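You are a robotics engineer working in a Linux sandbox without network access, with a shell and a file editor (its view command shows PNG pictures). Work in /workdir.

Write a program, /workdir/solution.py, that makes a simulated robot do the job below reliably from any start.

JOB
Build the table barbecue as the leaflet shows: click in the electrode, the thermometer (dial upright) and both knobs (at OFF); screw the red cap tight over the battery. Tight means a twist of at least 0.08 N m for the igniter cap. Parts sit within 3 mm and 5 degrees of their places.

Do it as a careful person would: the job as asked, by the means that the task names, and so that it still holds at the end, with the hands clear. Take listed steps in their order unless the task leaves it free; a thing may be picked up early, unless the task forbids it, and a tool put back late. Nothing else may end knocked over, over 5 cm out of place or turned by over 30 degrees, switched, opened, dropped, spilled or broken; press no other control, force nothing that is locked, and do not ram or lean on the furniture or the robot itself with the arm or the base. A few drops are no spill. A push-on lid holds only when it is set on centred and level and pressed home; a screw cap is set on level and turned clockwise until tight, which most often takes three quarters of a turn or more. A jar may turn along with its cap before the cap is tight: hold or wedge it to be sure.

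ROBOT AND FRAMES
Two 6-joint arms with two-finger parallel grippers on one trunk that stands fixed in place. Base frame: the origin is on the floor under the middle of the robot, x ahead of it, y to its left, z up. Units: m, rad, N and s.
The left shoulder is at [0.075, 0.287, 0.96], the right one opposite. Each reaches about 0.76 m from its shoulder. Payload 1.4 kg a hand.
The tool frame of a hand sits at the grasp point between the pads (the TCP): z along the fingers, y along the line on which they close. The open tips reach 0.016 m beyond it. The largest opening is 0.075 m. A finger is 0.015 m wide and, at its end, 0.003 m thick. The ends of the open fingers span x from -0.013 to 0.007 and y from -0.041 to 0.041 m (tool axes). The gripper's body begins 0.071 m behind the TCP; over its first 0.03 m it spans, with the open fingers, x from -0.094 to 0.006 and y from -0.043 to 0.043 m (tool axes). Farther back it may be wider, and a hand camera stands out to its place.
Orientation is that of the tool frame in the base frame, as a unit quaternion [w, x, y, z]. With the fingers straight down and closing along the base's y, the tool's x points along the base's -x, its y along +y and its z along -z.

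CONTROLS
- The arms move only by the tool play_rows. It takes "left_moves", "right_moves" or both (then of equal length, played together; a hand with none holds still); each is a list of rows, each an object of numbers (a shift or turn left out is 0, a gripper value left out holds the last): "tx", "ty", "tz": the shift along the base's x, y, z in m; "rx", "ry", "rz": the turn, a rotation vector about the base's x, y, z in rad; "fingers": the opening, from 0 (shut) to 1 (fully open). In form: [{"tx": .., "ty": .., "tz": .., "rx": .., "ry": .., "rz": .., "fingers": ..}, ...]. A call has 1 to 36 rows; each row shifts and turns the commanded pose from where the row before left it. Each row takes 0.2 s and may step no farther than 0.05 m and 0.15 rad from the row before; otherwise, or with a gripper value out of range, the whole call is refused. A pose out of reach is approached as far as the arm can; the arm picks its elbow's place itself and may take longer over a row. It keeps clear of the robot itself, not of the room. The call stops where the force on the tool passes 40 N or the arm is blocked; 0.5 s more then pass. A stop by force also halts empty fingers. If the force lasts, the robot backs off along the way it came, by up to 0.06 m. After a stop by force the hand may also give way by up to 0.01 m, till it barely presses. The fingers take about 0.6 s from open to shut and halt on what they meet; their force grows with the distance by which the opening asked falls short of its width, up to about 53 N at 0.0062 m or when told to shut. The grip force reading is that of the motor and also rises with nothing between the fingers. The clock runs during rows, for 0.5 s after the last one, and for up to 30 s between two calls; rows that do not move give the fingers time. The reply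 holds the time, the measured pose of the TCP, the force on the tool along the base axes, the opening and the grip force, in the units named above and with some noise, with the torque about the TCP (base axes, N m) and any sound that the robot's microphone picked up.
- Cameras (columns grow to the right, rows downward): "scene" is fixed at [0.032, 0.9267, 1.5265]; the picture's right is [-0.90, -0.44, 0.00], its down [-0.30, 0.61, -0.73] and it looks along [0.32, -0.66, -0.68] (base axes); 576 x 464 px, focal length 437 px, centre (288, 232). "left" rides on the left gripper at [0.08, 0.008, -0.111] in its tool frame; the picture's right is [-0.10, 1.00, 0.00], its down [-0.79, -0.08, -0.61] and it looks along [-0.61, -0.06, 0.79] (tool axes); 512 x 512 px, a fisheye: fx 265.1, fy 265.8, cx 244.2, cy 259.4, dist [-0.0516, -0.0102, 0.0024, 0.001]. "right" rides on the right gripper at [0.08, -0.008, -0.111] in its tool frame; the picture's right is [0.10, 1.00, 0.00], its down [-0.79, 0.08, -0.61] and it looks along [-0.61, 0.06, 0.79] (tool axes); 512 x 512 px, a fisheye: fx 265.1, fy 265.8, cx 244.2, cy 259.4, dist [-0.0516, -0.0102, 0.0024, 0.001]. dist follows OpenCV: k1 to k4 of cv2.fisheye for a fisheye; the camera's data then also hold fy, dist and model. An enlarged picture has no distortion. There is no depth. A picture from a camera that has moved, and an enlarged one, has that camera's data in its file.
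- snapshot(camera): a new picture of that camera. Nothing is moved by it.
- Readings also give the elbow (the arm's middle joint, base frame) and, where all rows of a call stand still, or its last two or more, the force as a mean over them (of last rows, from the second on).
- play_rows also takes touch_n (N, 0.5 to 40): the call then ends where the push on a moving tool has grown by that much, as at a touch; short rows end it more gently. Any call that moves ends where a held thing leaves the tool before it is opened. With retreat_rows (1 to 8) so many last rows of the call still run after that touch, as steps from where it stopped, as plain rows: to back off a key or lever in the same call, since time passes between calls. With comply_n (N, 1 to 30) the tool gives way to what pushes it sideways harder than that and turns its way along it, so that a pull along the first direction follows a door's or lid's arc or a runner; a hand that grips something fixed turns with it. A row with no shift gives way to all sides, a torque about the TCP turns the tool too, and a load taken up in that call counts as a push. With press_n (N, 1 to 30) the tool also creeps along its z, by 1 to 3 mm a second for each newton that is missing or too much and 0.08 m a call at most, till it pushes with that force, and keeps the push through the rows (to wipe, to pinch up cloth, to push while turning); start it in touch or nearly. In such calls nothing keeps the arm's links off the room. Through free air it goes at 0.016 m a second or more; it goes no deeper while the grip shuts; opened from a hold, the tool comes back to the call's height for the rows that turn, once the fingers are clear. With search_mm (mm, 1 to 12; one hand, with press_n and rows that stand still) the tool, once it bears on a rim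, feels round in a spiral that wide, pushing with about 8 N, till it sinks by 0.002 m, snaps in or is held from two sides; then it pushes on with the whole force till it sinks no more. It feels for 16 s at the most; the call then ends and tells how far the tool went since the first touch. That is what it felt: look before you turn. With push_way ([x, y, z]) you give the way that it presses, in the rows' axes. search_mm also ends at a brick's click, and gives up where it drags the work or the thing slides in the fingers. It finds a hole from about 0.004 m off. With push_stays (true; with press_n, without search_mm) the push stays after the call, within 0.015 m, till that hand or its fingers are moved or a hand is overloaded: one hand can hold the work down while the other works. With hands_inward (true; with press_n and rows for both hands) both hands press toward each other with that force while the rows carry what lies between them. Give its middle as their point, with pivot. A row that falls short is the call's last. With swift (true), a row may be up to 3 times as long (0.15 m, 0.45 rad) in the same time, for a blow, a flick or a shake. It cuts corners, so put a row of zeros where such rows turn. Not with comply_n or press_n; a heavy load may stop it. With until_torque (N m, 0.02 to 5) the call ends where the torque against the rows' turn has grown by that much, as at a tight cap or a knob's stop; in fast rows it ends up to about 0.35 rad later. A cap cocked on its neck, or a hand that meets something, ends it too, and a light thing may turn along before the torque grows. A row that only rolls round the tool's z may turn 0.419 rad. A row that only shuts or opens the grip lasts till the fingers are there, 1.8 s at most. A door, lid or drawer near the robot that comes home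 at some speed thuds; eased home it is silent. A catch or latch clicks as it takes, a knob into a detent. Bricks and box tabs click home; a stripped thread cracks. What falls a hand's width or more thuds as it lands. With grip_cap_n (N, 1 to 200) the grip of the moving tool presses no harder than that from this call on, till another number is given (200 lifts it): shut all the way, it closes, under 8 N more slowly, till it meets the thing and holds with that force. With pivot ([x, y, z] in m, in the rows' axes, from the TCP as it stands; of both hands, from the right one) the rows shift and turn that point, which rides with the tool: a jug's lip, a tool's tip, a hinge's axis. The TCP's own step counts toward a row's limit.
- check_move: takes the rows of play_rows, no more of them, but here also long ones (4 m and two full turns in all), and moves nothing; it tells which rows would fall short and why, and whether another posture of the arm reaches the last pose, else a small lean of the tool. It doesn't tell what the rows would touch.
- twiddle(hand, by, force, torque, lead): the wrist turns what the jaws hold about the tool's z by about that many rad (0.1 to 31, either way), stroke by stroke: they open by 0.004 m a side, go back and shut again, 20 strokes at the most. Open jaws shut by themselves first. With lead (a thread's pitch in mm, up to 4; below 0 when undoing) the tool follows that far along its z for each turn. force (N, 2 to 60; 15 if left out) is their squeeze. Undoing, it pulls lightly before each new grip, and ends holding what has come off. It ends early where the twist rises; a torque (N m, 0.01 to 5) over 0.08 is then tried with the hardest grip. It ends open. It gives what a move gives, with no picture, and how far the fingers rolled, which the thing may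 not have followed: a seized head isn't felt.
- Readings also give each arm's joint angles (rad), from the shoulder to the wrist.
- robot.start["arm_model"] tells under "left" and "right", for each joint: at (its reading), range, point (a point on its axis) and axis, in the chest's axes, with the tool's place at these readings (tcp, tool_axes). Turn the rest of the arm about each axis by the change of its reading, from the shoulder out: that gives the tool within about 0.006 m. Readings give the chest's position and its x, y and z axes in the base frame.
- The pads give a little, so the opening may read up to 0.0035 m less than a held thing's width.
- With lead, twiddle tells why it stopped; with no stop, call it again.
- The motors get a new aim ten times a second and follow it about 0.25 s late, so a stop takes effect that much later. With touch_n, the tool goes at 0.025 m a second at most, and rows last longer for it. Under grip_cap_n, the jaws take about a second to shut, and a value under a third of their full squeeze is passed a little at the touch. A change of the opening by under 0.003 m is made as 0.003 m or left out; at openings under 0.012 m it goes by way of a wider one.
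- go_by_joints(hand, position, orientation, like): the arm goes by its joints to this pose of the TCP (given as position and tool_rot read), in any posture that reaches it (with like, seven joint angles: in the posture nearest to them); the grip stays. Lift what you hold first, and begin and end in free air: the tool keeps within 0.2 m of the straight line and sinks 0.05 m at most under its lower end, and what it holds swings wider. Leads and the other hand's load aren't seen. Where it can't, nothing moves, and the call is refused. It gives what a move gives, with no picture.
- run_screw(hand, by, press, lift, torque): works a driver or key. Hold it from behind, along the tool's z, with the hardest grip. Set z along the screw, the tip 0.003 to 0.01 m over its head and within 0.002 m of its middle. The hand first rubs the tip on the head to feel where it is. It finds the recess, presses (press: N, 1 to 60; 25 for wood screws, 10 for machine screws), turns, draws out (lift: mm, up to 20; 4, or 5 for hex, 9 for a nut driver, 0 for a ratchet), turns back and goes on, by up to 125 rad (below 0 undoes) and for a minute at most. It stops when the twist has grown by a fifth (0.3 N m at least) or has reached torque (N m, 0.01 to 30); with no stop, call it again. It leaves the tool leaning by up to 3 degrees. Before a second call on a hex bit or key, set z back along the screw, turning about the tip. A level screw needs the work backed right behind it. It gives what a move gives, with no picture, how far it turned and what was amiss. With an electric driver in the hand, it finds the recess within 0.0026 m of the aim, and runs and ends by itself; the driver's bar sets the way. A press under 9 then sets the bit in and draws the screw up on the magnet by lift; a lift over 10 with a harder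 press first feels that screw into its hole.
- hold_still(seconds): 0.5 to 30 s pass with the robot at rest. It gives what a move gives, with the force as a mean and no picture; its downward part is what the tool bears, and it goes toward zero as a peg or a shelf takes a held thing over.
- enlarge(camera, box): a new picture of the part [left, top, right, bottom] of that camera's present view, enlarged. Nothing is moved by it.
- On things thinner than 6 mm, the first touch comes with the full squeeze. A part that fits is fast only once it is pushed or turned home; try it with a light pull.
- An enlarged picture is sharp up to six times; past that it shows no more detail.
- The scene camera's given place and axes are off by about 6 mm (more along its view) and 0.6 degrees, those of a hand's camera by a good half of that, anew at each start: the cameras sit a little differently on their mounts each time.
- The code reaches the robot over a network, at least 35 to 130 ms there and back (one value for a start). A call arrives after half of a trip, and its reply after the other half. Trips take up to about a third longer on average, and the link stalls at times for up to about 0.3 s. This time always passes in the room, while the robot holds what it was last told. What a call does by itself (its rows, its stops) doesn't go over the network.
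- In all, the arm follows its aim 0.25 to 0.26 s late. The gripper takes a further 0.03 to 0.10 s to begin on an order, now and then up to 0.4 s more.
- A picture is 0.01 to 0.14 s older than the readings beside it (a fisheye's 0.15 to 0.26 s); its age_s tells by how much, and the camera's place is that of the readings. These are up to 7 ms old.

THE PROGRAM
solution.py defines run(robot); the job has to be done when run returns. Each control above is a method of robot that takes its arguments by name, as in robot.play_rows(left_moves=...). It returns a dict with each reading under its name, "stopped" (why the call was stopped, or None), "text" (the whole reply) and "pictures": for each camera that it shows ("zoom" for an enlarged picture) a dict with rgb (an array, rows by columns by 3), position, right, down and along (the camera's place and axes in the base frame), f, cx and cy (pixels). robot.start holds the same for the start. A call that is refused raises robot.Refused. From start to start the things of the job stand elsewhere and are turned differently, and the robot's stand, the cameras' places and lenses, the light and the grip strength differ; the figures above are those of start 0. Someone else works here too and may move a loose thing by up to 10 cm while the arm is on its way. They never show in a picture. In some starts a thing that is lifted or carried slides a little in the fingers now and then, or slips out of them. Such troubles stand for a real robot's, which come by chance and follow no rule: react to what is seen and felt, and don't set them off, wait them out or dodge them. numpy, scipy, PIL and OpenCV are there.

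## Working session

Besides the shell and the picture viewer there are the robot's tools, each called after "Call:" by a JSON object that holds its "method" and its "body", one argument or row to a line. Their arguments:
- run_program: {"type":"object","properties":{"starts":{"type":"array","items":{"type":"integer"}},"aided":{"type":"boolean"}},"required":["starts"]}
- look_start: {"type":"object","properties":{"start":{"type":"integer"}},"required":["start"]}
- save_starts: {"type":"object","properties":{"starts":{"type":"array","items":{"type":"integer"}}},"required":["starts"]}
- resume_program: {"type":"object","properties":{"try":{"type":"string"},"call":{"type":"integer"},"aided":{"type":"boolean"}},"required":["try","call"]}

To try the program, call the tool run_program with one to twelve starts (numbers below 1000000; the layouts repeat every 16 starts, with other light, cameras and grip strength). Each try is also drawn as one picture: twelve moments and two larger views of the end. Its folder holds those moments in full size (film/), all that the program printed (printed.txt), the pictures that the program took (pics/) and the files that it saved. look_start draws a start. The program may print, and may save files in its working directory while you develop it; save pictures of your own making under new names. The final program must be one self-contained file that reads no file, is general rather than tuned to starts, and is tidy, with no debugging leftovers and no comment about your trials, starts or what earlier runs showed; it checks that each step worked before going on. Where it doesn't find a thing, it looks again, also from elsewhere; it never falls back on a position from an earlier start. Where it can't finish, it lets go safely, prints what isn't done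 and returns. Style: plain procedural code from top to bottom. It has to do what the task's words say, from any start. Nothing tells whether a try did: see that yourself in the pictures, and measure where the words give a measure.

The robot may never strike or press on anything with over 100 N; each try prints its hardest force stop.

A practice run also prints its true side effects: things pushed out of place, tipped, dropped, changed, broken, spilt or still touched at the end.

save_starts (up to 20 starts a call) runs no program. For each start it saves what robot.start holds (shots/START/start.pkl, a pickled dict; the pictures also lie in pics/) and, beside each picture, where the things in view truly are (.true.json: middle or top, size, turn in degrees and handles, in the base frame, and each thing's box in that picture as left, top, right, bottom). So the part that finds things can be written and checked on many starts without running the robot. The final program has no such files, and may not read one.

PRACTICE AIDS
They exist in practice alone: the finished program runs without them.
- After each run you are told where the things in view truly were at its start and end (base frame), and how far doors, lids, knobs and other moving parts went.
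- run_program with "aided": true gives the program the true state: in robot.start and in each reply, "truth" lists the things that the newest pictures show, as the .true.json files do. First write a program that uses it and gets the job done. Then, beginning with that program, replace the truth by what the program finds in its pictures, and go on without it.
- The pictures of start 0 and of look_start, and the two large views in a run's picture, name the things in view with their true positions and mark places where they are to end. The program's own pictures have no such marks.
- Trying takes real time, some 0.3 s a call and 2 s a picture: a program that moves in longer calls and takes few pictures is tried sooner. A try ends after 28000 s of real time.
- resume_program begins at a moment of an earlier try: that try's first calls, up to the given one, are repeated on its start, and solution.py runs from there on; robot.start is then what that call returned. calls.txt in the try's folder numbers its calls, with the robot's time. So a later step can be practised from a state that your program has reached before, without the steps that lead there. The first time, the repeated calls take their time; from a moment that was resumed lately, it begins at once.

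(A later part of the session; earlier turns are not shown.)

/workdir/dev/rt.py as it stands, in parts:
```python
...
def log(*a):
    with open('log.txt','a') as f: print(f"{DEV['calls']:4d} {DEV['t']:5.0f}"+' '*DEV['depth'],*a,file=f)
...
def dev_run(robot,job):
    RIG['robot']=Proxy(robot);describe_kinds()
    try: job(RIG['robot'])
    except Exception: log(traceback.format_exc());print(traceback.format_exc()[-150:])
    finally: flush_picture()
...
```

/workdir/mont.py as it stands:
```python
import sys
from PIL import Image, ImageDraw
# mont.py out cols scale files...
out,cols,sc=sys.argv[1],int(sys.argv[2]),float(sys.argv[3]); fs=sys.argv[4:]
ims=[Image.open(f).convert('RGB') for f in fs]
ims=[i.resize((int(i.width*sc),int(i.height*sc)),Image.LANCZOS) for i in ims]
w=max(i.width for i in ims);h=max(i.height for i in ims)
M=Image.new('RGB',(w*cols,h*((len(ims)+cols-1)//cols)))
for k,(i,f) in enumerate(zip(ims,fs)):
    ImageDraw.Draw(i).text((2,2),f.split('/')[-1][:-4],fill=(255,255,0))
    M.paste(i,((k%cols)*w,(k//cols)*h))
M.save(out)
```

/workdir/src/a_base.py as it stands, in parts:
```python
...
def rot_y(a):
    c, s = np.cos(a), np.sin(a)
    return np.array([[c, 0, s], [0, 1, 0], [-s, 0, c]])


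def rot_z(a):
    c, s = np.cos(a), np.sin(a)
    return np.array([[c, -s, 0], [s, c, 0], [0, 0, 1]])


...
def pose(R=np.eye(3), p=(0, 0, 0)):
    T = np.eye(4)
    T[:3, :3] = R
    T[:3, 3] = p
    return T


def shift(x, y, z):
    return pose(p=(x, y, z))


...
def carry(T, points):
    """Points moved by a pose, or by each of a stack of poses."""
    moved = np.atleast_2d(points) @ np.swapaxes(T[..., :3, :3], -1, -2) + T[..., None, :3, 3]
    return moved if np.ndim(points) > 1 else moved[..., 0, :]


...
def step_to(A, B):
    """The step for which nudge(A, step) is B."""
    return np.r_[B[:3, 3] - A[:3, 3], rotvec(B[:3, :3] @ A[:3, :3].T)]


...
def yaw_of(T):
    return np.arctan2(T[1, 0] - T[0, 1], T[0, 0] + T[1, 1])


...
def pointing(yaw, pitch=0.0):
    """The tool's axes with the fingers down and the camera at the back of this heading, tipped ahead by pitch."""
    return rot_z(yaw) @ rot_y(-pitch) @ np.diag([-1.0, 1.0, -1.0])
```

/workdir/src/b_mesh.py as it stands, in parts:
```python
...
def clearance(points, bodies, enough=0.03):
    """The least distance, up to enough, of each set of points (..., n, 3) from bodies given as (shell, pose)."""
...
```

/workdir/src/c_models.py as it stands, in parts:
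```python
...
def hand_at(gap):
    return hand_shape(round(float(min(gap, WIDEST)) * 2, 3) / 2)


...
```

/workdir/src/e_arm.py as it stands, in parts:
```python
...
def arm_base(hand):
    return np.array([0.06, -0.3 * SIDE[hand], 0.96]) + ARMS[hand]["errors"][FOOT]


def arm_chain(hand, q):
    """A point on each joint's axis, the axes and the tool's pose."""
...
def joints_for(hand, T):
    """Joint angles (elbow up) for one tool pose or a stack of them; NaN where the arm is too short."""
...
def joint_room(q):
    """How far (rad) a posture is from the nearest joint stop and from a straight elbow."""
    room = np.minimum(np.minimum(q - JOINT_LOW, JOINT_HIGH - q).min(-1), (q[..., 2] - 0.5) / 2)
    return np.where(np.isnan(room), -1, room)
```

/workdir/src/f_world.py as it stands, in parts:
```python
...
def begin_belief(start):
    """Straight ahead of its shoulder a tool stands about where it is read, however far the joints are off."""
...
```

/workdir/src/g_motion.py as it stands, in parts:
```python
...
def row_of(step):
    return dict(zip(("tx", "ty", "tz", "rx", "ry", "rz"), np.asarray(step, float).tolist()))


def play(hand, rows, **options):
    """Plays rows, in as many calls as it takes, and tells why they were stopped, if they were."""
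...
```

```bash
cd /workdir; cut -c1-190 runs/021_start6/log.txt | awk 'NR>40'
```

```text
  12    28 see tent 2 12 W True 0.78 216 0.6 0.2 -0.5 |0.1 0.1 0.2
  12    28 see tent 3 12 W True 0.80 106 0.2 -0.1 0.0 |0.0 -0.0 -0.0
  12    28 fingers left 0.6686996169407264
  12    28 TRAVEL right [0.34 0.15 0.95] z[ 0.11  0.47 -0.88]
  12    28  TRAVEL left [0.22 0.48 0.97] z[ 0.  0. -1.]
  13    33   . play l 18  [219.1 489.7 970.5] F [1.1 0.8 0.6] g 0.075 
  14    38  . play r 15  [ 305.8 -242.1  875.2] F [1.6 1.5 0.4] g 0.075 
  15    40  . play r 12  [346.5 151.8 944.6] F [-3.1 -5.  -1.5] g 0.075 
  16    40 see firebox 16 W True 0.55 844 3.8 -21.7 -12.7 |-3.4 1.0 2.0
  16    40 see grate 1 16 W True 0.58 483 -0.1 -0.4 -1.2 |-0.2 0.0 -0.0
  16    40 see grate 2 16 W True 0.55 577 -1.1 -1.4 0.9 |-0.0 0.0 0.1
  16    40 see hood 16 W False 0.38 118 0.0 0.0 -0.0 |0.0 0.0 -0.0
  16    40 see tent 1 16 W True 0.73 74 1.0 1.0 -1.2 |0.1 0.1 0.0
  16    40 fingers right 0.6656935401613145
  16    40 TRAVEL right [0.26 0.08 0.92] z[ 0.05  0.09 -1.  ]
  17    44  . play r 6  [270.9  68.8 921.4] F [-0.6  0.5  0.7] g 0.075 
  18    44 see firebox 18 W True 0.54 476 -0.5 -0.8 -0.8 |-0.2 -0.1 0.2
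  18    44 see knob 1 18 W True 0.66 144 -1.6 0.8 1.1 |-0.1 0.1 0.9
  18    44 see cup 18 W True 0.69 388 0.8 -2.7 -0.2 |0.1 0.0 0.9
  18    44 see tent 1 18 W True 0.70 216 0.3 -0.8 0.0 |-0.1 -0.1 0.0
  18    44 see tent 2 18 W True 0.77 166 0.4 0.8 -0.2 |0.0 -0.0 0.3
  18    44 see tent 3 18 W True 0.73 207 0.1 -0.1 -0.1 |0.0 -0.0 0.1
  18    44 fingers right 0.5147608365810413
  18    44 TRAVEL right [ 0.42 -0.01  0.96] z[ 0.24  0.18 -0.96]
  19    47  . play r 6  [422.9 -20.  952.9] F [4.3 2.8 1. ] g 0.075 
  20    47 see firebox 20 W True 0.51 616 -1.0 0.4 0.1 |0.1 0.0 0.2
  20    47 see grate 1 20 W True 0.55 464 1.9 0.5 -0.8 |-0.0 -0.0 -0.2
  20    47 see grate 2 20 W True 0.50 397 -0.1 -0.2 -0.1 |0.0 -0.1 0.1
  20    47 see hood 20 W False 0.40 110 0.0 -0.0 0.0 |-0.0 0.0 0.0
  20    47 see cup 20 W True 0.69 348 -0.0 1.5 -0.5 |0.0 0.0 -0.4
  20    47 see tent 1 20 W True 0.70 235 -0.2 -0.3 -0.2 |-0.0 0.0 -0.1
  20    47 see tent 2 20 W True 0.75 225 0.3 0.2 -0.2 |0.0 0.0 0.1
  20    47 see tent 3 20 W True 0.79 187 0.1 0.5 -0.3 |0.0 0.0 0.0
  20    47 fingers right 0.6039094633249312
  20    47 left [ 0.23 -0.36  0.1   1.72  1.19 -2.05 -0.07  0.01 -0.  ] -5.6 0.0 6.0 |-0.1 0.6 -0.0
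  20    47 right [-0.26  0.07 -0.3  -4.34 -0.02  1.99  0.07  0.01  0.02] 3.9 -2.2 -0.1 |-0.2 0.7 0.2
  20    47 SAVE survey real 25
  20    47 TAKE electrode left cost 0.0
  20    47  TRAVEL left [ 0.3  -0.04  0.79] z[ 0.  0. -1.]
  20    47   TRAVEL right [ 0.23 -0.49  0.87] z[ 0.  0. -1.]
  21    50    . play r 6  [ 367.6 -127.8  877.9] F [0.4 0.  1.4] g 0.075 
  22    54    . play r 16  [ 348.5 -341.2  852. ] F [ 2.5 -2.  -0.4] g 0.075 
  23    56    . play r 7  [ 238.2 -478.8  876.3] F [ 2.  -2.   0.1] g 0.075 
  24    61   . play l 22  [ 423.1  -88.7 1033. ] F [-2.9  2.2 -1.2] g 0.0245 
  25    63   . play l 10  [294.3 -43.  791.2] F [-0.1  0.3  0.9] g 0.0245 
  26    63  see electrode 26 W True 0.76 86 0.1 -2.8 5.6 |-0.6 -0.4 0.1
  27    63  see electrode 27 Z True 0.78 172 0.0 1.5 3.2 |-0.2 0.3 -0.2
  28    65    . play l 2  [290.2 -43.5 795.9] F [ 1.6 -1.4 -0.6] g 0.0245 
  28    65  home 5.7 -> 1.5 -0.9 0.2 -3.1 |0.6 0.1 -0.1
  29    66  . play l 5 {'touch_n': 8} [291.6 -44.  784.3] F [-0.4  0.2  1.1] g 0.0245 
  30    66  see electrode 30 Z True 0.77 173 1.4 0.4 2.0 |-0.2 0.2 5.9
  31    68    . play l 3  [290.1 -43.  781.1] F [-0.8  2.4  0.9] g 0.0245 
  32    69    . play l 2  [292.7 -43.4 782.4] F [-2.1  2.7 -0.5] g 0.0245 
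  32    69  home 1.1 -> 0.6 -0.5 0.0 0.6 |-0.1 0.1 0.1
  33    70  . play l 5 {'touch_n': 8} [293.2 -44.  772.8] F [0.  0.  1.1] g 0.0245 
  34    72    . play l 2  [293.6 -43.2 769.6] F [0.3 0.1 0.8] g 0.0245 
  34    72  home 1.3 -> 0.3 0.2 0.2 0.1 |-0.1 -0.1 0.2
  35    72  see electrode 35 Z True 0.77 175 -0.4 0.3 0.9 |-0.0 0.2 0.8
  36    73  . play l 2 {'grip_cap_n': 30} [293.3 -43.4 769.3] F [-0.2 -0.2  2. ] g 0.0116 
  37    75  . play l 4  [293.1 -41.7 779.1] F [ 0.7 -1.5 -0.8] g 0.0116 
  38    76  . play l 4  [293.8 -42.7 797.4] F [ 0.3 -0.6 -1.3] g 0.0114 
  39    76  see electrode 39 Z True 0.60 145 -0.3 0.4 0.7 |-1.4 1.6 -1.2
  39    76  held 0.7 -0.2 -1.8 |1.7 -1.1 1.2
  39    76  SAVE took electrode real 37
  39    76 PUT_IN electrode
  39    76  TRAVEL left [0.44 0.31 0.89] z[ 0.03  0.02 -1.  ]
  40    81   . play l 16  [492.3 168.5 958. ] F [ 2.8 -1.2  1.2] g 0.0114 
  41    83   . play l 9  [437.5 301.8 896.1] F [ 0.4 -0.3  0.1] g 0.0114 
  41    83  LOOK_AT_SEAT 
  42    83   see firebox 42 W True 0.65 930 3.5 2.9 -0.7 |0.4 -0.3 0.1
  42    83   see electrode 42 W True 0.69 74 -0.1 -0.1 -0.4 |-0.0 -0.1 -0.0
  43    83   see firebox 43 Z True 0.62 330 0.1 0.0 -0.1 |-0.0 0.1 0.0
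  43    83   see electrode 43 Z True 0.69 142 0.1 0.1 0.2 |0.0 -0.0 -0.1
  43    83   SEAT electrode believed 5.1 -0.7 93.9 |0.3 -1.0 -0.5  true [ 7.13 -0.75 89.2 ] tilt 1 yaw -9
  44    88  . play l 18 {'touch_n': 6} [436.1 305.9 816.4] F [-0.7 -1.   3.7] g 0.0114 
  44    88  LOOK_AT_SEAT 
  45    88   see firebox 45 W True 0.69 704 2.1 1.7 -1.4 |0.2 -0.0 0.2
  45    88   see electrode 45 W True 0.68 78 -0.0 0.0 -0.0 |0.0 -0.0 -0.0
  46    88   see firebox 46 Z True 0.51 77 0.1 0.6 0.9 |0.1 -0.1 0.1
  46    88   see electrode 46 Z True 0.65 143 0.0 0.0 0.1 |0.0 -0.1 -0.4
  46    88   SEAT electrode believed 1.9 -3.0 13.7 |-0.4 -0.3 -1.1  true [ 4.49 -2.95 10.2 ] tilt 0 yaw -9
  47    90    . play l 2  [436.2 306.1 816. ] F [-3.9 -1.8  8.1] g 0.0114 
  48    90    . play l 2  [436.5 306.6 815.7] F [-4.4 -4.7  9.9] g 0.0112 
  49    92    . play l 2  [436.9 306.9 815.5] F [-5.6 -4.  11.9] g 0.0112 
  50    93    . play l 2  [437.  306.8 815.6] F [-1.3 -4.7 15.4] g 0.0114 
  51    94    . play l 2  [437.  307.2 815.6] F [-3.4 -4.6 15.8] g 0.0114 
  52    95    . play l 2  [437.2 307.4 815. ] F [-8.1 -5.5 18.6] g 0.0114 
  52    95  home 3.6 -> 3.3 -3.1 0.5 0.1 |-0.1 0.7 0.3
  52    95  LOOK_AT_SEAT 
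  53    95   see firebox 53 W True 0.69 689 1.5 2.8 -1.5 |0.1 0.2 0.1
  53    95   see electrode 53 W True 0.67 78 -0.0 0.0 -0.0 |0.0 -0.1 0.0
  54    95   see firebox 54 Z True 0.56 70 -0.1 0.1 0.6 |0.0 -0.1 0.1
  54    95   see electrode 54 Z True 0.63 148 0.1 0.0 0.0 |0.0 -0.1 -0.2
  54    95   SEAT electrode believed 2.3 -2.8 12.9 |-0.3 -0.4 -0.1  true [ 4.44 -1.95 10.2 ] tilt 0 yaw -8
  55    96    . play l 2  [437.5 307.7 814.8] F [-8.5 -6.4 20.2] g 0.0114 
  56    97    . play l 2  [437.7 307.9 814.6] F [-8.  -6.2 22.6] g 0.0114 
  57    98    . play l 2  [438.  308.9 814.3] F [-8.9 -8.6 24.5] g 0.0114 
  58    99    . play l 2  [438.  309.  814.5] F [-4.9 -8.4 23.6] g 0.0112 
  59   100    . play l 2  [438.4 309.2 814.1] F [-6.6 -6.7 24.9] g 0.0116 
  60   101    . play l 2  [438.6 309.9 813.9] F [-8.  -7.9 23.1] g 0.0112 
  60   101  home 3.7 -> 3.6 -3.2 0.7 -0.5 |-0.1 0.8 0.3
  60   101  LOOK_AT_SEAT 
  61   101   see firebox 61 W True 0.68 677 0.9 0.8 -1.4 |0.1 -0.0 0.0
  61   101   see electrode 61 W True 0.68 74 0.0 -2.2 -1.4 |-2.0 -0.7 0.0
  62   101   see firebox 62 Z True 0.53 67 -0.1 0.3 0.5 |0.0 -0.0 0.1
  62   101   see electrode 62 Z True 0.66 143 0.2 0.8 2.2 |-1.3 -0.1 0.4
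  62   101   SEAT electrode believed 1.7 -2.3 13.0 |0.1 -3.4 0.6  true [ 2.69 -1.9  10.22] tilt 3 yaw -8
  63   103    . play l 2  [439.1 309.1 813.1] F [-10.2  -7.6  26.2] g 0.0114 
  64   104    . play l 2  [440.2 309.8 813. ] F [-9.5 -8.4 26.3] g 0.0114 
  65   105    . play l 2  [442.8 311.3 812. ] F [-10.7  -6.7  24.7] g 0.0114 
  66   106    . play l 2  [442.7 311.1 812.4] F [-7.1 -6.  20.2] g 0.0114 
  67   107    . play l 2  [442.2 310.9 812.7] F [-10.6  -3.7  14.4] g 0.0114 
  68   108    . play l 2  [442.  310.8 812.5] F [-5.  -3.8 15.4] g 0.0114 
  68   108  home 2.8 -> 1.9 -0.5 1.5 -0.7 |0.6 0.1 0.1
  69   110  . play l 18 {'touch_n': 4} [440.4 310.1 808.6] F [-0.2 -0.6 -1.6] g 0.0114 {'stopped': "stopped in row 4 (left hand): the force on the tool changed by as much as was asked; the c
  69   110  LOOK_AT_SEAT 
  70   110   see firebox 70 W True 0.71 637 -1.4 -1.3 0.8 |-0.1 0.1 -0.1
  70   110   see electrode 70 W True 0.63 80 0.0 0.2 0.2 |0.2 -0.0 0.0
  71   110   see electrode 71 Z True 0.62 152 -0.1 -0.0 0.3 |-0.3 0.3 0.4
  71   110   SEAT electrode believed -2.8 0.0 7.4 |-0.5 0.4 0.7  true [-0.91 -0.18  2.2 ] tilt 1 yaw -8
  72   114  . play l 15 {'press_n': 20, 'push_way': [0, 0, -1]} [439.  310.8 804.1] F [-2.8 -3.9 18.1] g 0.0112 {'heard': 'snap'}
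  72   114  LOOK_AT_SEAT 
  73   114   see firebox 73 W True 0.71 648 -1.4 0.9 -2.1 |0.1 0.3 0.1
  73   114   see electrode 73 W True 0.70 78 -0.0 -0.1 -0.2 |0.0 -0.0 -0.0
  74   114   see electrode 74 Z True 0.62 144 0.1 -0.6 0.2 |-1.2 -0.3 -0.8
  74   114   SEAT electrode believed -2.1 -0.2 4.6 |-0.2 -0.2 -0.4  true [-0.66 -0.21  1.2 ] tilt 0 yaw -9
  74   114  LET_GO electrode
  75   115   . play l 2 {'grip_cap_n': 200} [440.9 311.6 795.7] F [-1.3 -1.5  6.6] g 0.0184 
  76   117   . play l 5  [440.7 311.5 805.2] F [ 0.5  0.1 -1.6] g 0.0184 
  77   121   . play l 16  [440.8 311.7 883.1] F [ 0.2 -0.2 -1. ] g 0.0184 
  78   121  see firebox 78 W True 0.64 773 -0.6 -1.2 0.6 |-0.1 0.0 -0.1
  78   121  see electrode 78 W True 0.75 64 -0.0 -0.6 1.0 |0.1 -0.2 -0.0
  79   121  see electrode 79 Z True 0.76 165 0.2 0.9 2.9 |0.1 -0.1 0.0
  79   121  SEAT electrode believed -2.3 -0.0 7.8 |0.1 0.1 -0.4  true [-0.66 -0.21  1.2 ] tilt 0 yaw -9
  79   121  SAVE put electrode real 69
  79   121 TAKE cup left cost 0.0
  79   121  TRAVEL left [0.28 0.04 0.79] z[ 0.17 -0.   -0.98]
  80   124   . play l 9  [437.2  76.4 961.2] F [ 0.4 -0.5 -1.4] g 0.069 
  81   127   . play l 12  [278.9  37.3 798. ] F [ 1.7 -1.5  0.1] g 0.069 
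  82   127  see firebox 82 W True 0.79 214 -2.4 -1.5 -2.3 |-0.3 0.2 0.1
  82   127  see cup 82 W True 0.71 366 -2.1 -0.2 -0.3 |0.1 0.1 -0.3
  83   127  see cup 83 Z True 0.61 365 0.3 -0.5 0.5 |-0.1 0.0 -0.0
  84   128    . play l 2  [277.5  36.4 796.6] F [-1.2  1.3  1.5] g 0.069 
  84   128  home 2.6 -> 0.6 0.3 -0.4 0.7 |0.1 -0.5 0.0
  85   130  . play l 6 {'touch_n': 8} [269.1  37.7 778.2] F [-0.2  0.4  1. ] g 0.069 
  86   130  see cup 86 Z True 0.57 357 -0.6 -0.6 0.2 |-0.1 0.1 -0.1
  87   132    . play l 2  [268.5  37.1 777.5] F [-0.6  1.9  1.8] g 0.069 
  87   132  home 1.3 -> 0.7 -0.5 0.4 -0.5 |0.2 0.2 0.2
  88   133  . play l 4 {'touch_n': 8} [268.5  36.7 770.7] F [0.3 0.6 0.4] g 0.069 
  89   134    . play l 2  [268.9  36.2 770.6] F [0.5 0.  1.2] g 0.069 {'left hand out of reach, approached as far as the arm can': "row 1 (row 1: the arm would meet the robot's body; short b
  90   135    . play l 2  [268.8  36.2 770.6] F [ 0.5 -0.4  1.2] g 0.069 {'left hand out of reach, approached as far as the arm can': "row 1 (row 1: the arm would meet the robot's body; shor
  91   135    . play l 2  [268.8  36.3 770.6] F [ 0.6 -0.8  0.1] g 0.069 {'left hand out of reach, approached as far as the arm can': "row 1 (row 1: the arm would meet the robot's body; shor
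  91   135  home 1.8 -> 1.8 -0.4 -0.6 4.6 |-0.1 -0.1 0.1
  92   135  see cup 92 Z True 0.58 363 -0.7 -0.5 0.1 |-0.1 0.1 -0.1
  93   138  . play l 2 {'grip_cap_n': 6} [268.9  35.8 770.3] F [-0.2  0.4  1.3] g 0.0558 
  94   140  . play l 4  [268.5  37.7 781.3] F [-0.  -0.4 -1.3] g 0.0558 
  95   141  . play l 4  [277.4  35.3 799.8] F [-0.1 -0.5 -1.6] g 0.0558 
  96   141  see cup 96 Z True 0.55 359 -0.5 0.2 0.5 |0.9 0.2 0.2
  96   141  held 1.4 0.2 3.5 |-0.9 0.4 -0.0
  96   141  SAVE took cup real 78
  96   141 PUT_IN cup
  96   141  TRAVEL left [0.44 0.26 0.9 ] z[ 0.18 -0.02 -0.98]
  97   144   . play l 7  [366.7  -5.5 922. ] F [-0.3  0.  -1.6] g 0.0558 
  98   146   . play l 8  [480.  117.3 971.2] F [-0.4 -0.2 -1.2] g 0.0558 
  99   148   . play l 9  [440.6 252.  902. ] F [-0.1 -0.2  0.9] g 0.0558 
  99   148  LOOK_AT_SEAT 
 100   148   see firebox 100 W True 0.76 822 -2.6 0.1 -0.8 |0.1 0.3 -0.1
 100   148   see cup 100 W True 0.69 351 0.8 -0.3 0.1 |-0.5 -1.2 -0.1
 100   148   SEAT cup believed 1.8 3.2 101.8 |1.8 -0.8 0.4  true [  0.27   1.46 101.5 ] tilt 0 yaw 0
 101   153  . play l 18 {'touch_n': 6} [440.1 255.5 812.6] F [-1.2 -0.1  0.5] g 0.0558 
 101   153  LOOK_AT_SEAT 
 102   153   see firebox 102 W True 0.79 523 -2.7 0.3 -1.0 |0.2 0.4 0.0
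 102   153   see cup 102 W True 0.72 351 -0.1 -0.0 0.1 |-0.3 0.1 -0.0
 102   153   SEAT cup believed -1.8 1.5 12.9 |0.2 -0.3 -0.3  true [-2.67  0.3  13.5 ] tilt 0 yaw 0
 103   154    . play l 2  [436.9 253.4 811.3] F [-2.6  0.7  0.3] g 0.0558 
 104   155    . play l 2  [438.8 254.3 812.2] F [-2.4  0.3  0.6] g 0.0558 
 105   156    . play l 2  [440.7 252.9 812.1] F [-2.4  0.5 -0.4] g 0.0558 
 106   157    . play l 2  [440.6 252.7 812.4] F [ 0.2 -0.1  0.1] g 0.0558 
 107   158    . play l 2  [438.6 252.7 811.8] F [ 1.5 -0.2 -0.3] g 0.0558 
 107   158  home 2.6 -> 0.8 -0.5 -0.5 -0.2 |-0.1 -0.0 0.1
 107   158  LOOK_AT_SEAT 
 108   158   see firebox 108 W True 0.78 502 -0.7 -1.7 -0.0 |-0.1 0.1 -0.1
 108   158   see cup 108 W True 0.71 351 0.0 0.0 -0.0 |-0.1 0.0 -0.0
 108   158   SEAT cup believed -1.4 0.4 11.4 |-0.0 -0.0 0.2  true [-2.62 -0.69 11.5 ] tilt 0 yaw 0
 109   160    . play l 2  [438.1 251.8 811.8] F [ 2.5  0.6 -1.5] g 0.0558 
 109   160  home 1.6 -> 0.7 -0.6 0.3 -0.3 |-0.1 -0.0 0.2
 109   160  LOOK_AT_SEAT 
 110   160   see firebox 110 W True 0.76 497 -0.3 -0.5 0.1 |0.0 0.0 -0.0
 110   160   see cup 110 W True 0.72 351 -0.0 -0.0 0.0 |-0.1 0.0 -0.0
 110   160   SEAT cup believed -0.5 -0.1 11.3 |-0.1 -0.1 0.3  true [-1.62 -0.64 11.5 ] tilt 0 yaw 0
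 111   164  . play l 18 {'touch_n': 4} [436.1 251.7 798.8] F [-1.7  0.3  3. ] g 0.0558 {'stopped': "stopped in row 16 (left hand): the force on the tool changed by as much as was asked; the 
 111   164  LOOK_AT_SEAT 
 112   164   see firebox 112 W True 0.69 382 -1.7 -0.1 -0.5 |0.1 0.3 -0.1
 112   164   see cup 112 W True 0.73 331 0.5 -0.3 -0.0 |-0.7 -1.2 -0.4
 112   164   SEAT cup believed -0.3 -1.0 -1.0 |1.2 -0.5 -0.3  true [-1.52 -2.64  0.5 ] tilt 0 yaw 0
 112   164  LET_GO cup
 113   165   . play l 2 {'grip_cap_n': 200} [436.  251.4 799. ] F [0.3 0.2 0.4] g 0.0609 
 114   167   . play l 5  [434.7 251.2 808.6] F [ 0.3  0.3 -1.3] g 0.0609 
 115   172   . play l 20  [436.7 251.1 900.1] F [ 0.5  0.2 -1.2] g 0.0609 
 116   172  see firebox 116 W True 0.74 986 -0.5 -0.6 0.0 |-0.0 0.1 -0.1
 116   172  see cup 116 W True 0.77 355 -0.8 0.7 -0.5 |-0.8 0.2 0.1
 117   172  see cup 117 Z True 0.67 355 -0.2 -0.0 0.5 |1.2 0.2 0.2
 117   172  SEAT cup believed -0.9 -2.0 -1.1 |0.9 -0.1 0.0  true [-1.52 -2.64  0.5 ] tilt 0 yaw 0
 117   172  SAVE put cup real 95
 117   172 TAKE burner 1 right cost 2.9
 117   172  TRAVEL right [ 0.5  -0.16  0.79] z[ 0.17  0.02 -0.98]
 117   172   TRAVEL left [0.22 0.48 0.97] z[ 0.  0. -1.]
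 118   176    . play l 11  [223.6 490.4 974.4] F [ 0.8  1.7 -0.2] g 0.0609 
 119   178   . play r 5  [ 294.  -394.   816.1] F [-1.9  0.8  0.8] g 0.0342 
 120   179   . play r 6  [ 471.3 -361.8  822.7] F [-2.3  0.2  0.4] g 0.0342 
 121   181   . play r 7  [ 544.3 -291.   844.6] F [ 1.3  0.9 -0.4] g 0.0342 {'stopped': 'stopped in row 6 (right hand): the arm was blocked; the commanded pose is now the measured one'}
 121   181   TROUBLE travel the arm met something on its way
 121   181  TROUBLE take the arm met something on its way
 121   181 Traceback (most recent call last):
  File "<string>", line 98, in dev_run
  File "solution.py", line 5, in job
    for n,seat in zip(things(k),SEATS[k]['seats']): fit_part(n,[seat])
                                                    ~~~~~~~~^^^^^^^^^^
  File "/workdir/src/k_handle.py", line 201, in fit_part
    take(name, plan)
    ~~~~^^^^^^^^^^^^
  File "<string>", line 26, in w
  File "/workdir/src/k_handle.py", line 46, in take
    travel(hand, approach()[2], gap=gap)
    ~~~~~~^^^^^^^^^^^^^^^^^^^^^^^^^^^^^^
  File "<string>", line 26, in w
  File "/workdir/src/g_motion.py", line 184, in travel
    raise Trouble("the arm met something on its way")
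<run_path>.Trouble: the arm met something on its way
```

View /workdir/runs/021_start6/film.png

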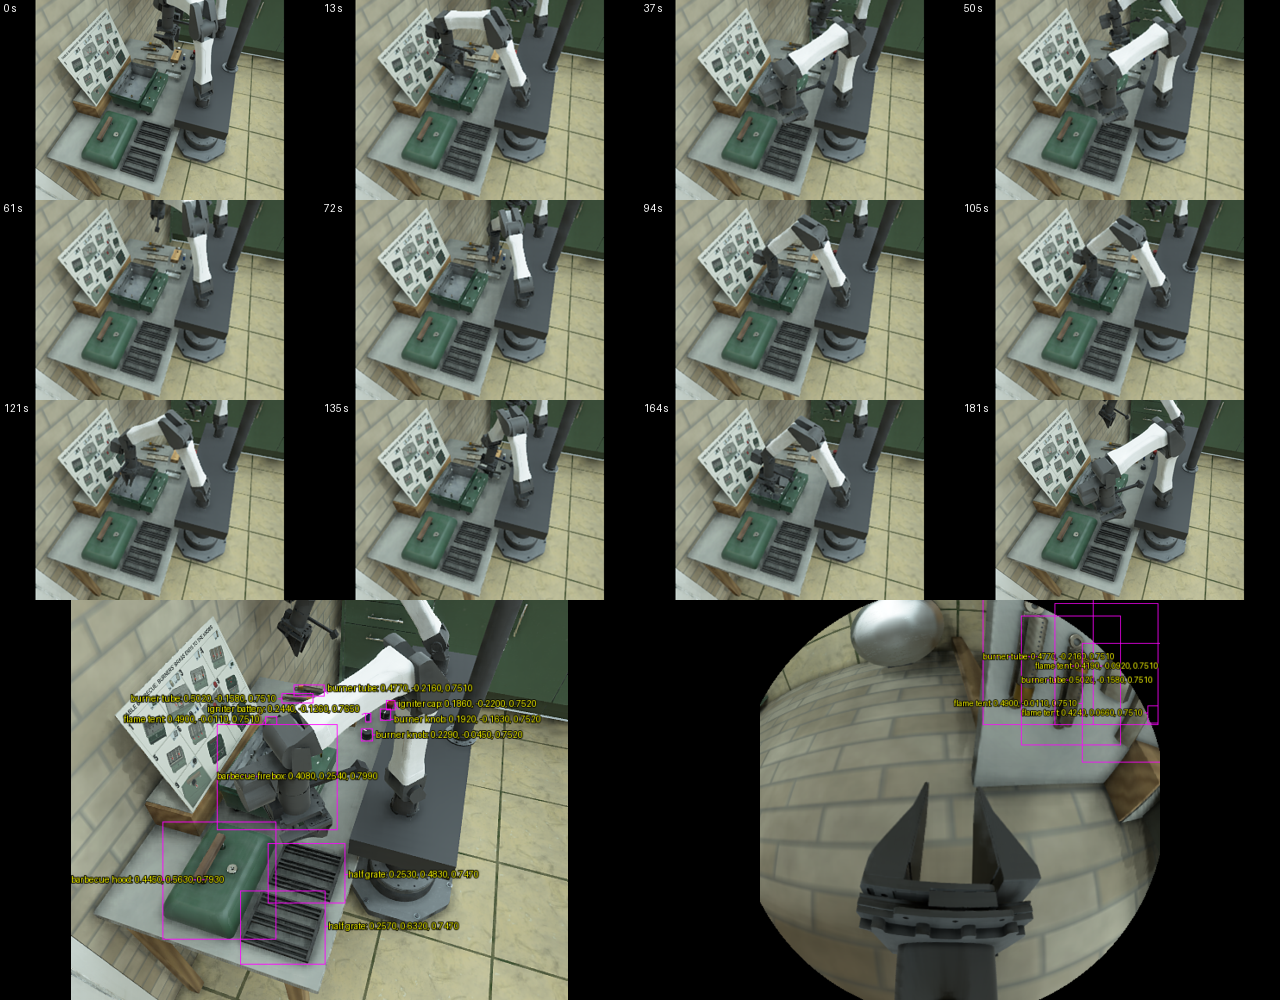

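```bash
cd /workdir; ls runs/021_start6 runs/021_start6/film; tail -2 runs/021_start6/calls.txt | cut -c1-600; grep "^  89" runs/021_start6/log.txt | cut -c100-; grep "^  69" runs/021_start6/log.txt | cut -c100-; python mont.py v/a.png 2 1.5 runs/021_start6/film/*11*.png runs/021_start6/film/*05*.png
```

```text
runs/021_start6:
calls.txt
film
film.png
log.txt
ov
pics
printed.txt
solution.py
st

runs/021_start6/film:
00_0s.png
01_13s.png
02_37s.png
03_50s.png
04_61s.png
05_72s.png
06_94s.png
07_105s.png
08_121s.png
09_135s.png
10_164s.png
11_181s.png
120 179.4 s play_rows
121 181.2 s play_rows
roached as far as the arm can': "row 1 (row 1: the arm would meet the robot's body; short by 0.003 m and 0.0 rad)"}
"stopped in row 4 (left hand): the force on the tool changed by as much as was asked; the commanded pose now lies on the row's line, as far along as the tool got"}
```

```bash
cd /workdir; python mont.py v/a.png 2 1.4 runs/021_start6/film/11*.png runs/021_start6/film/09*.png runs/021_start6/film/07*.png runs/021_start6/film/02*.png; python - <<'E'
import json
print(json.load(open('/workdir/runs/020_start6/pics/000_scene.json')))
E
```

```text
{'position': [0.0687, 0.9387, 1.6315], 'right': [-0.9531, -0.3026, 0.0], 'down': [-0.2363, 0.7442, -0.6247], 'along': [0.1891, -0.5955, -0.7808], 'f': 464.7, 'cx': 288.0, 'cy': 232.0, 'age_s': 0.029}
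```

View /workdir/v/a.png

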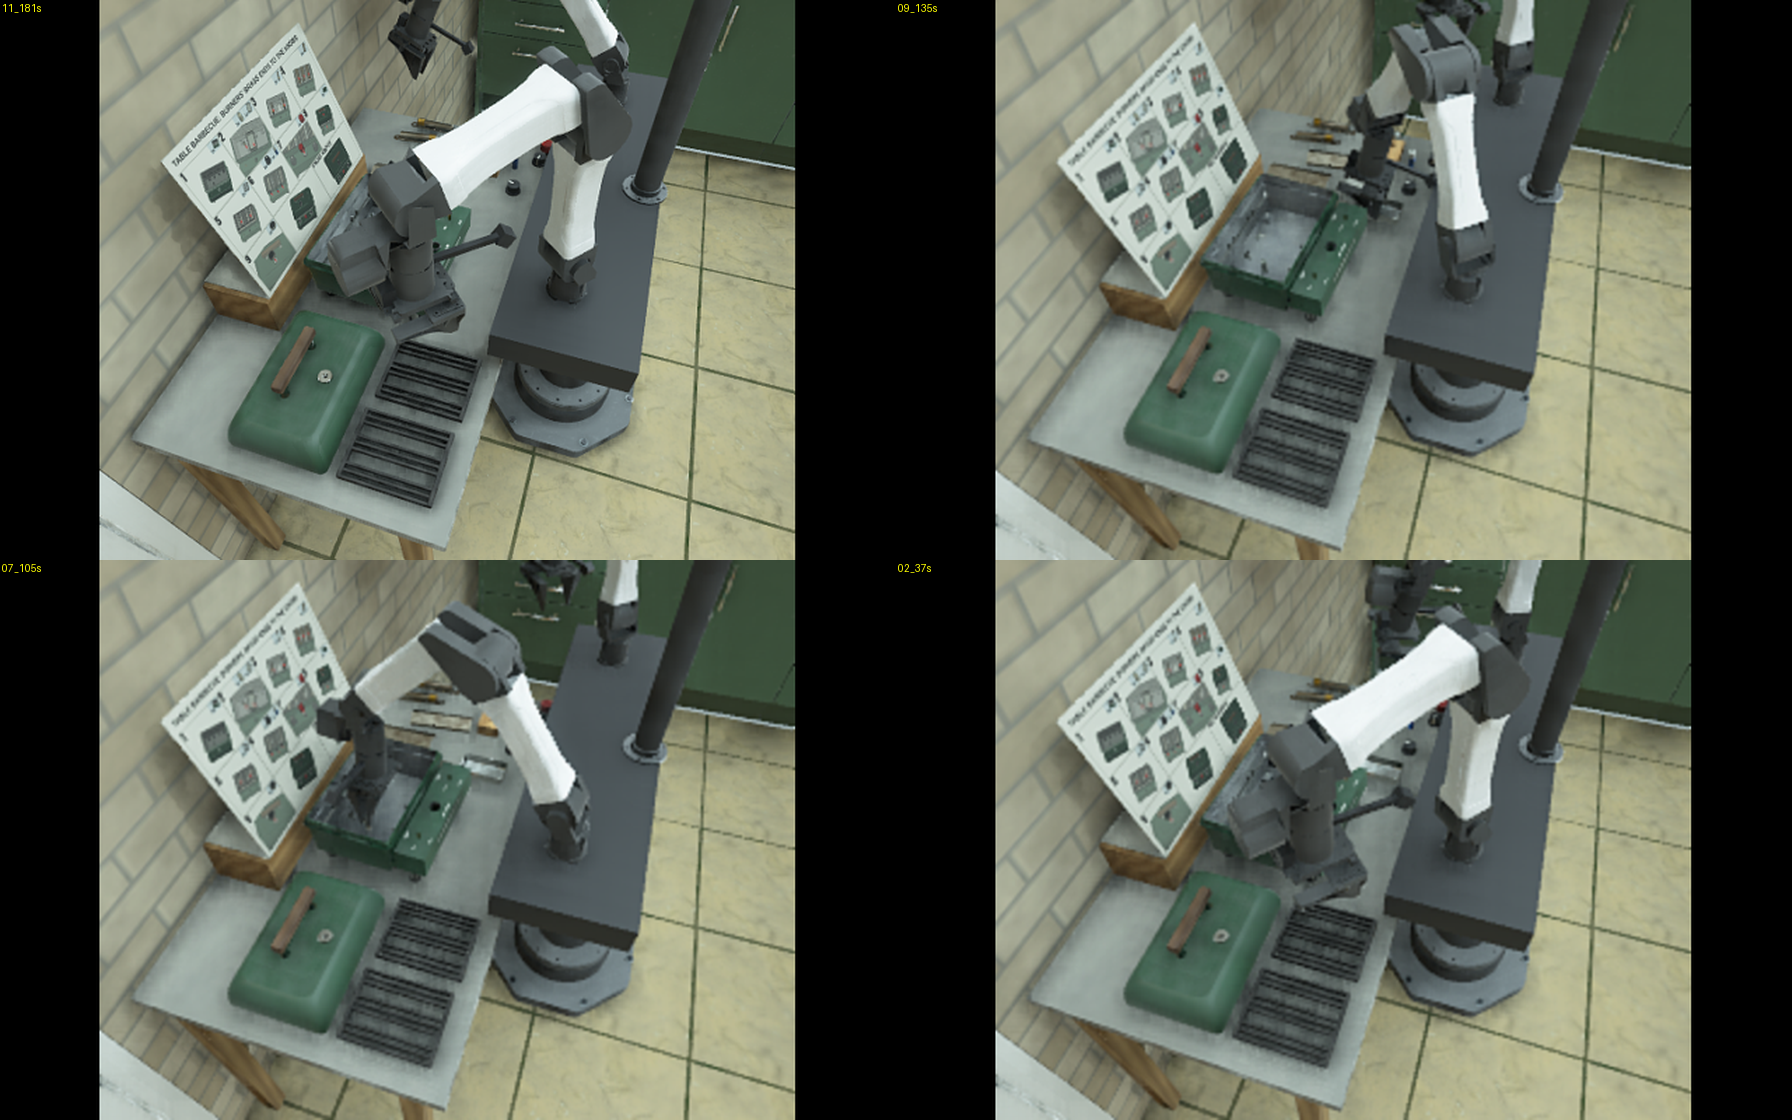

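```bash
cd /workdir; cat > solution.py <<'E'
exec(open('/workdir/dev/rt.py').read())
import re
def job(robot):
    begin_belief(robot.start);out=[]
    r=robot.r;rng=np.random.default_rng(1)
    for hand in HANDS:
      play(hand,[dict(ty=-SIDE[hand]*.04)]*8+[{}]*2)
    for hand in HANDS:
      for k in range(45):
        yaw,pitch=rng.uniform(-1.2,1.2)*(k%3>0),rng.uniform(-.5,.7);y=-SIDE[hand]*rng.uniform(-.12,.55);z=rng.choice([.755,.77,.8,.85,.9])
        R=pointing(yaw+np.arctan2(y-arm_base(hand)[1],.25)*(k%2),pitch)
        xs=np.arange(.42,.1,-.001);T=np.array([pose(R,(x,y,z)) for x in xs]);c=clearance(carry(T,hand_at(.075)['shell']['dots']),[(BEAM,np.eye(4))],.06)
        i=np.argmax(c<.05)
        if not i or (joint_room(joints_for(hand,T[i:i+60]))<.02).any(): continue
        S=ARMS[hand]['read'];mid=pose(pointing(0),(.4,-SIDE[hand]*.3,.9))
        rows=[row_of(step_to(S,mid)),row_of(step_to(mid,shift(.03,0,0)@T[i])),dict(tx=-.03)]+[dict(tx=-.002)]*30
        rep=r.check_move(**{hand+'_moves':rows});t=rep['text'];m=re.search(r'row (\d+)',t);n=int(m.group(1)) if m else -1
        j=i+2*(n-3)
        log(hand,f'y {y:.2f} z {z} yaw {yaw_of(R@np.diag([-1,1,-1])):.2f} pitch {pitch:.2f} row {n} x {xs[j]:.3f} clear {c[j]*1000:.0f}',t[:110] if n<4 or 'body' not in t[:150] else '')
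        out.append((hand,T[j],n,t))
    pickle.dump(out,open('probe.pkl','wb'))
def run(robot): dev_run(robot,job)
E
python - <<'E'
exec(open('/workdir/dev/core.py').read())
for p in (0,.15,.3):
    q=joints_for('right',pose(pointing(0,p),(.544,-.291,.845)));P,A,T=arm_chain('right',q)
    print(P[2],P[2]+rot_z(q[0])@rot_y(q[1]+q[2])@[-.06,0,0],P[3])
E
```

```text
[nan nan nan] [nan nan nan] [nan nan nan]
[ 0.3    -0.2957  1.1059] [ 0.3181 -0.2954  1.1631] [ 0.5516 -0.2912  1.0892]
[ 0.2692 -0.2961  1.144 ] [ 0.2962 -0.2955  1.1976] [ 0.515  -0.2914  1.0876]
```

Call:
{"method": "run_program", "body": {
  "starts": [6]
}}

```text
start 6: the program ran to its end; ended at 15 s after 89 calls; force stops 0; side effects: cupboard door1 is still touched; picture: runs/022_start6/film.png
truly, at the start (base frame, m): barbecue firebox middle [0.407, 0.254, 0.799], turned -93.0 degrees; foil grease cup middle [0.275, 0.046, 0.751], turned -91.0 degrees; burner tube middle [0.502, -0.158, 0.751], turned -83.0 degrees; burner tube middle [0.477, -0.216, 0.751], turned 89.0 degrees; flame tent middle [0.424, 0.066, 0.751], turned -93.0 degrees; flame tent middle [0.49, -0.011, 0.751], turned -89.0 degrees; flame tent middle [0.419, -0.092, 0.751], turned -84.0 degrees; half grate middle [0.257, 0.632, 0.747], turned -90.0 degrees; half grate middle [0.253, 0.483, 0.747], turned -90.0 degrees; igniter battery middle [0.244, -0.126, 0.765], turned 52.0 degrees; barbecue hood middle [0.445, 0.563, 0.793], turned -90.0 degrees; spark electrode middle [0.298, -0.041, 0.755], turned -88.0 degrees; burner knob middle [0.229, -0.045, 0.752], turned -112.0 degrees; burner knob middle [0.192, -0.163, 0.752], turned -11.0 degrees; igniter cap middle [0.186, -0.22, 0.752], turned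 52.0 degrees; hood thermometer middle [0.304, -0.203, 0.752], turned -159.0 degrees
truly, at the end (base frame, m): barbecue firebox middle [0.407, 0.254, 0.799], turned -93.0 degrees; foil grease cup middle [0.275, 0.046, 0.751], turned -91.0 degrees; burner tube middle [0.502, -0.158, 0.751], turned -83.0 degrees; burner tube middle [0.477, -0.216, 0.751], turned 89.0 degrees; flame tent middle [0.424, 0.066, 0.751], turned -93.0 degrees; flame tent middle [0.49, -0.011, 0.751], turned -89.0 degrees; flame tent middle [0.419, -0.092, 0.751], turned -84.0 degrees; half grate middle [0.257, 0.632, 0.747], turned -90.0 degrees; half grate middle [0.253, 0.483, 0.747], turned -90.0 degrees; igniter battery middle [0.244, -0.126, 0.765], turned 52.0 degrees; barbecue hood middle [0.445, 0.563, 0.793], turned -90.0 degrees; spark electrode middle [0.298, -0.041, 0.755], turned -88.0 degrees; burner knob middle [0.229, -0.045, 0.752], turned -112.0 degrees; burner knob middle [0.192, -0.163, 0.752], turned -11.0 degrees; igniter cap middle [0.186, -0.22, 0.752], turned 52.0 degrees; hood thermometer middle [0.304, -0.203, 0.752], turned -159.0 degrees
```

```bash
cd /workdir; cut -c11-260 runs/022_start6/log.txt | grep -v '\. chec' | head -70; head -3 runs/022_start6/log.txt
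```

```text
 . play l 10  [ 259.3  400.9 1012.7] F [-2.  -0.4 -1. ] g 0.075 
 . play r 10  [ 306.6 -234.2 1009.7] F [-1.7 -0.1 -0.9] g 0.075 {'stopped': 'stopped in row 5 (right hand): the arm was blocked (forearm on something outside); the commanded pose is now the measured one'}
 left y -0.02 z 0.9 yaw 0.00 pitch 0.64 row -1 x 0.362 clear 57 every row is in reach
 left y 0.43 z 0.9 yaw 0.04 pitch 0.01 row -1 x 0.300 clear 57 every row is in reach
 left y -0.10 z 0.9 yaw -0.22 pitch 0.16 row 2 x 0.314 clear 52 left hand would fall short: row 2, 3, 4, 5, 6, 7, 8, 9, 10, 11, 12, 13, 14, 15, 16, 17, 18, 19, 20, 21, 22, 23
 left y 0.41 z 0.85 yaw 0.41 pitch -0.10 row -1 x 0.288 clear 58 every row is in reach
 left y -0.03 z 0.77 yaw -0.47 pitch 0.04 row -1 x 0.302 clear 57 every row is in reach
 left y 0.38 z 0.8 yaw -0.39 pitch -0.19 row -1 x 0.279 clear 57 every row is in reach
 left y 0.54 z 0.85 yaw 0.00 pitch 0.08 row -1 x 0.204 clear 55 every row is in reach
 left y 0.07 z 0.9 yaw -0.21 pitch 0.15 row -1 x 0.319 clear 58 every row is in reach
 left y 0.23 z 0.77 yaw -0.81 pitch 0.66 row 29 x 0.266 clear 24 
 left y 0.29 z 0.755 yaw -0.04 pitch 0.43 row 21 x 0.305 clear 20 
 left y 0.23 z 0.9 yaw 1.00 pitch -0.45 row -1 x 0.235 clear 57 every row is in reach
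 left y 0.45 z 0.8 yaw -0.51 pitch 0.27 row -1 x 0.304 clear 52 every row is in reach
 left y 0.44 z 0.8 yaw 0.00 pitch -0.19 row -1 x 0.277 clear 58 every row is in reach
 left y -0.02 z 0.8 yaw -0.88 pitch 0.40 row -1 x 0.307 clear 58 every row is in reach
 left y 0.41 z 0.9 yaw 0.77 pitch 0.32 row -1 x 0.312 clear 57 every row is in reach
 left y -0.07 z 0.755 yaw -0.97 pitch -0.27 row 3 x 0.244 clear 49 left hand would fall short: row 3, 4, 5, 6, 7, 8, 9, 10, 11, 12, 13, 14, 15, 16, 17, 18, 19, 20, 21, 22, 23, 2
 left y 0.47 z 0.77 yaw 0.85 pitch 0.53 row 21 x 0.273 clear 22 
 left y 0.31 z 0.8 yaw -0.49 pitch -0.49 row 25 x 0.189 clear 5 
 left y 0.07 z 0.8 yaw 0.00 pitch 0.50 row 22 x 0.308 clear 12 
 left y 0.53 z 0.77 yaw 1.07 pitch 0.47 row 19 x 0.248 clear 17 
 left y 0.48 z 0.85 yaw -0.84 pitch 0.08 row -1 x 0.246 clear 58 every row is in reach
 left y 0.33 z 0.8 yaw 0.12 pitch -0.47 row 32 x 0.175 clear -9 
 left y 0.47 z 0.755 yaw 1.01 pitch 0.49 row 20 x 0.255 clear 23 
 left y 0.02 z 0.85 yaw -1.45 pitch 0.42 row 25 x 0.206 clear 6 
 left y 0.43 z 0.8 yaw 0.00 pitch -0.42 row -1 x 0.245 clear 57 every row is in reach
 left y 0.34 z 0.755 yaw -0.13 pitch -0.12 row -1 x 0.287 clear 57 every row is in reach
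 left y 0.30 z 0.77 yaw 0.02 pitch -0.37 row -1 x 0.253 clear 58 every row is in reach
 left y 0.32 z 0.755 yaw -0.29 pitch 0.37 row 24 x 0.293 clear 11 
 left y 0.42 z 0.8 yaw 1.34 pitch 0.26 row 15 x 0.226 clear 26 left hand would fall short: row 15, 16, 17, 18, 19, 20, 21, 22, 23, 24, 25, 26, 27, 28, 29, 30, 31, 32, 33 (ro
 left y 0.01 z 0.85 yaw 0.00 pitch 0.15 row -1 x 0.319 clear 58 every row is in reach
 left y 0.35 z 0.85 yaw -0.58 pitch 0.42 row -1 x 0.334 clear 58 every row is in reach
 left y 0.33 z 0.755 yaw 0.10 pitch 0.01 row -1 x 0.301 clear 58 every row is in reach
 left y 0.44 z 0.85 yaw -0.11 pitch 0.20 row -1 x 0.327 clear 58 every row is in reach
 left y 0.13 z 0.85 yaw -0.93 pitch 0.04 row -1 x 0.277 clear 58 every row is in reach
 left y 0.07 z 0.755 yaw 0.00 pitch -0.26 row -1 x 0.268 clear 57 every row is in reach
 left y 0.53 z 0.77 yaw 0.30 pitch 0.19 row -1 x 0.316 clear 58 every row is in reach
 left y 0.39 z 0.85 yaw 0.66 pitch 0.45 row -1 x 0.330 clear 57 every row is in reach
 left y 0.22 z 0.8 yaw -0.33 pitch 0.33 row -1 x 0.338 clear 58 every row is in reach
 left y 0.02 z 0.77 yaw -1.01 pitch 0.09 row 26 x 0.219 clear 3 
 left y 0.08 z 0.755 yaw -0.71 pitch 0.44 row 27 x 0.269 clear 15 
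 left y -0.02 z 0.755 yaw 0.00 pitch 0.13 row 21 x 0.272 clear 13 
 left y 0.45 z 0.9 yaw 0.30 pitch -0.15 row -1 x 0.212 clear 51 every row is in reach
 left y 0.01 z 0.9 yaw -0.90 pitch 0.38 row -1 x 0.304 clear 58 every row is in reach
 right y -0.14 z 0.77 yaw 0.00 pitch 0.51 row 22 x 0.308 clear 18 
 right y -0.34 z 0.85 yaw 0.96 pitch 0.25 row -1 x 0.289 clear 57 every row is in reach
 right y -0.51 z 0.8 yaw -0.46 pitch -0.03 row -1 x 0.295 clear 58 every row is in reach
 right y -0.39 z 0.9 yaw -0.34 pitch 0.69 row -1 x 0.362 clear 57 every row is in reach
 right y -0.14 z 0.77 yaw 0.34 pitch -0.04 row -1 x 0.295 clear 57 every row is in reach
 right y -0.21 z 0.8 yaw 0.35 pitch -0.48 row 25 x 0.190 clear 5 
 right y -0.18 z 0.9 yaw 0.00 pitch 0.40 row -1 x 0.345 clear 57 every row is in reach
 right y 0.11 z 0.85 yaw 0.32 pitch 0.59 row -1 x 0.358 clear 58 every row is in reach
 right y -0.45 z 0.77 yaw 1.20 pitch -0.19 row 13 x 0.221 clear 32 right hand would fall short: row 13, 14, 15, 16, 17, 18, 19, 20, 21, 22, 23, 24, 25, 26, 27, 28, 29, 30, 31, 3
 right y -0.30 z 0.8 yaw -0.01 pitch 0.47 row -1 x 0.351 clear 57 every row is in reach
 right y -0.18 z 0.77 yaw 0.63 pitch -0.47 row 27 x 0.187 clear 1 
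 right y 0.03 z 0.77 yaw 0.62 pitch 0.07 row -1 x 0.300 clear 58 every row is in reach
 right y -0.41 z 0.77 yaw 0.00 pitch -0.03 row -1 x 0.295 clear 58 every row is in reach
 right y -0.37 z 0.755 yaw -0.02 pitch 0.53 row 22 x 0.310 clear 29 
 right y -0.05 z 0.85 yaw -0.51 pitch 0.44 row -1 x 0.340 clear 58 every row is in reach
 right y -0.24 z 0.8 yaw 0.23 pitch 0.66 row 24 x 0.314 clear 12 
 right y 0.10 z 0.85 yaw 0.07 pitch 0.23 row -1 x 0.330 clear 58 every row is in reach
 right y -0.26 z 0.8 yaw -0.60 pitch 0.31 row -1 x 0.324 clear 58 every row is in reach
 right y -0.22 z 0.755 yaw 0.00 pitch -0.31 row -1 x 0.260 clear 57 every row is in reach
 right y -0.07 z 0.8 yaw -0.10 pitch 0.36 row -1 x 0.343 clear 57 every row is in reach
 right y -0.01 z 0.755 yaw -1.09 pitch -0.29 row 16 x 0.211 clear 24 
 right y -0.52 z 0.77 yaw -0.72 pitch 0.04 row -1 x 0.291 clear 58 every row is in reach
 right y -0.45 z 0.9 yaw 0.71 pitch 0.31 row -1 x 0.251 clear 56 every row is in reach
 right y -0.05 z 0.77 yaw 0.00 pitch 0.22 row -1 x 0.327 clear 58 every row is in reach
 right y 0.05 z 0.9 yaw 0.39 pitch -0.15 row -1 x 0.228 clear 51 every row is in reach
   1     3 . play l 10  [ 259.3  400.9 1012.7] F [-2.  -0.4 -1. ] g 0.075 
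   2     4 . play r 10  [ 306.6 -234.2 1009.7] F [-1.7 -0.1 -0.9] g 0.075 {'stopped': 'stopped in row 5 (right hand): the arm was blocked (forearm on something outside); the commanded pose is now the measured one'}
   2     4 left y -0.02 z 0.9 yaw 0.00 pitch 0.64 row -1 x 0.362 clear 57 every row is in reach
```

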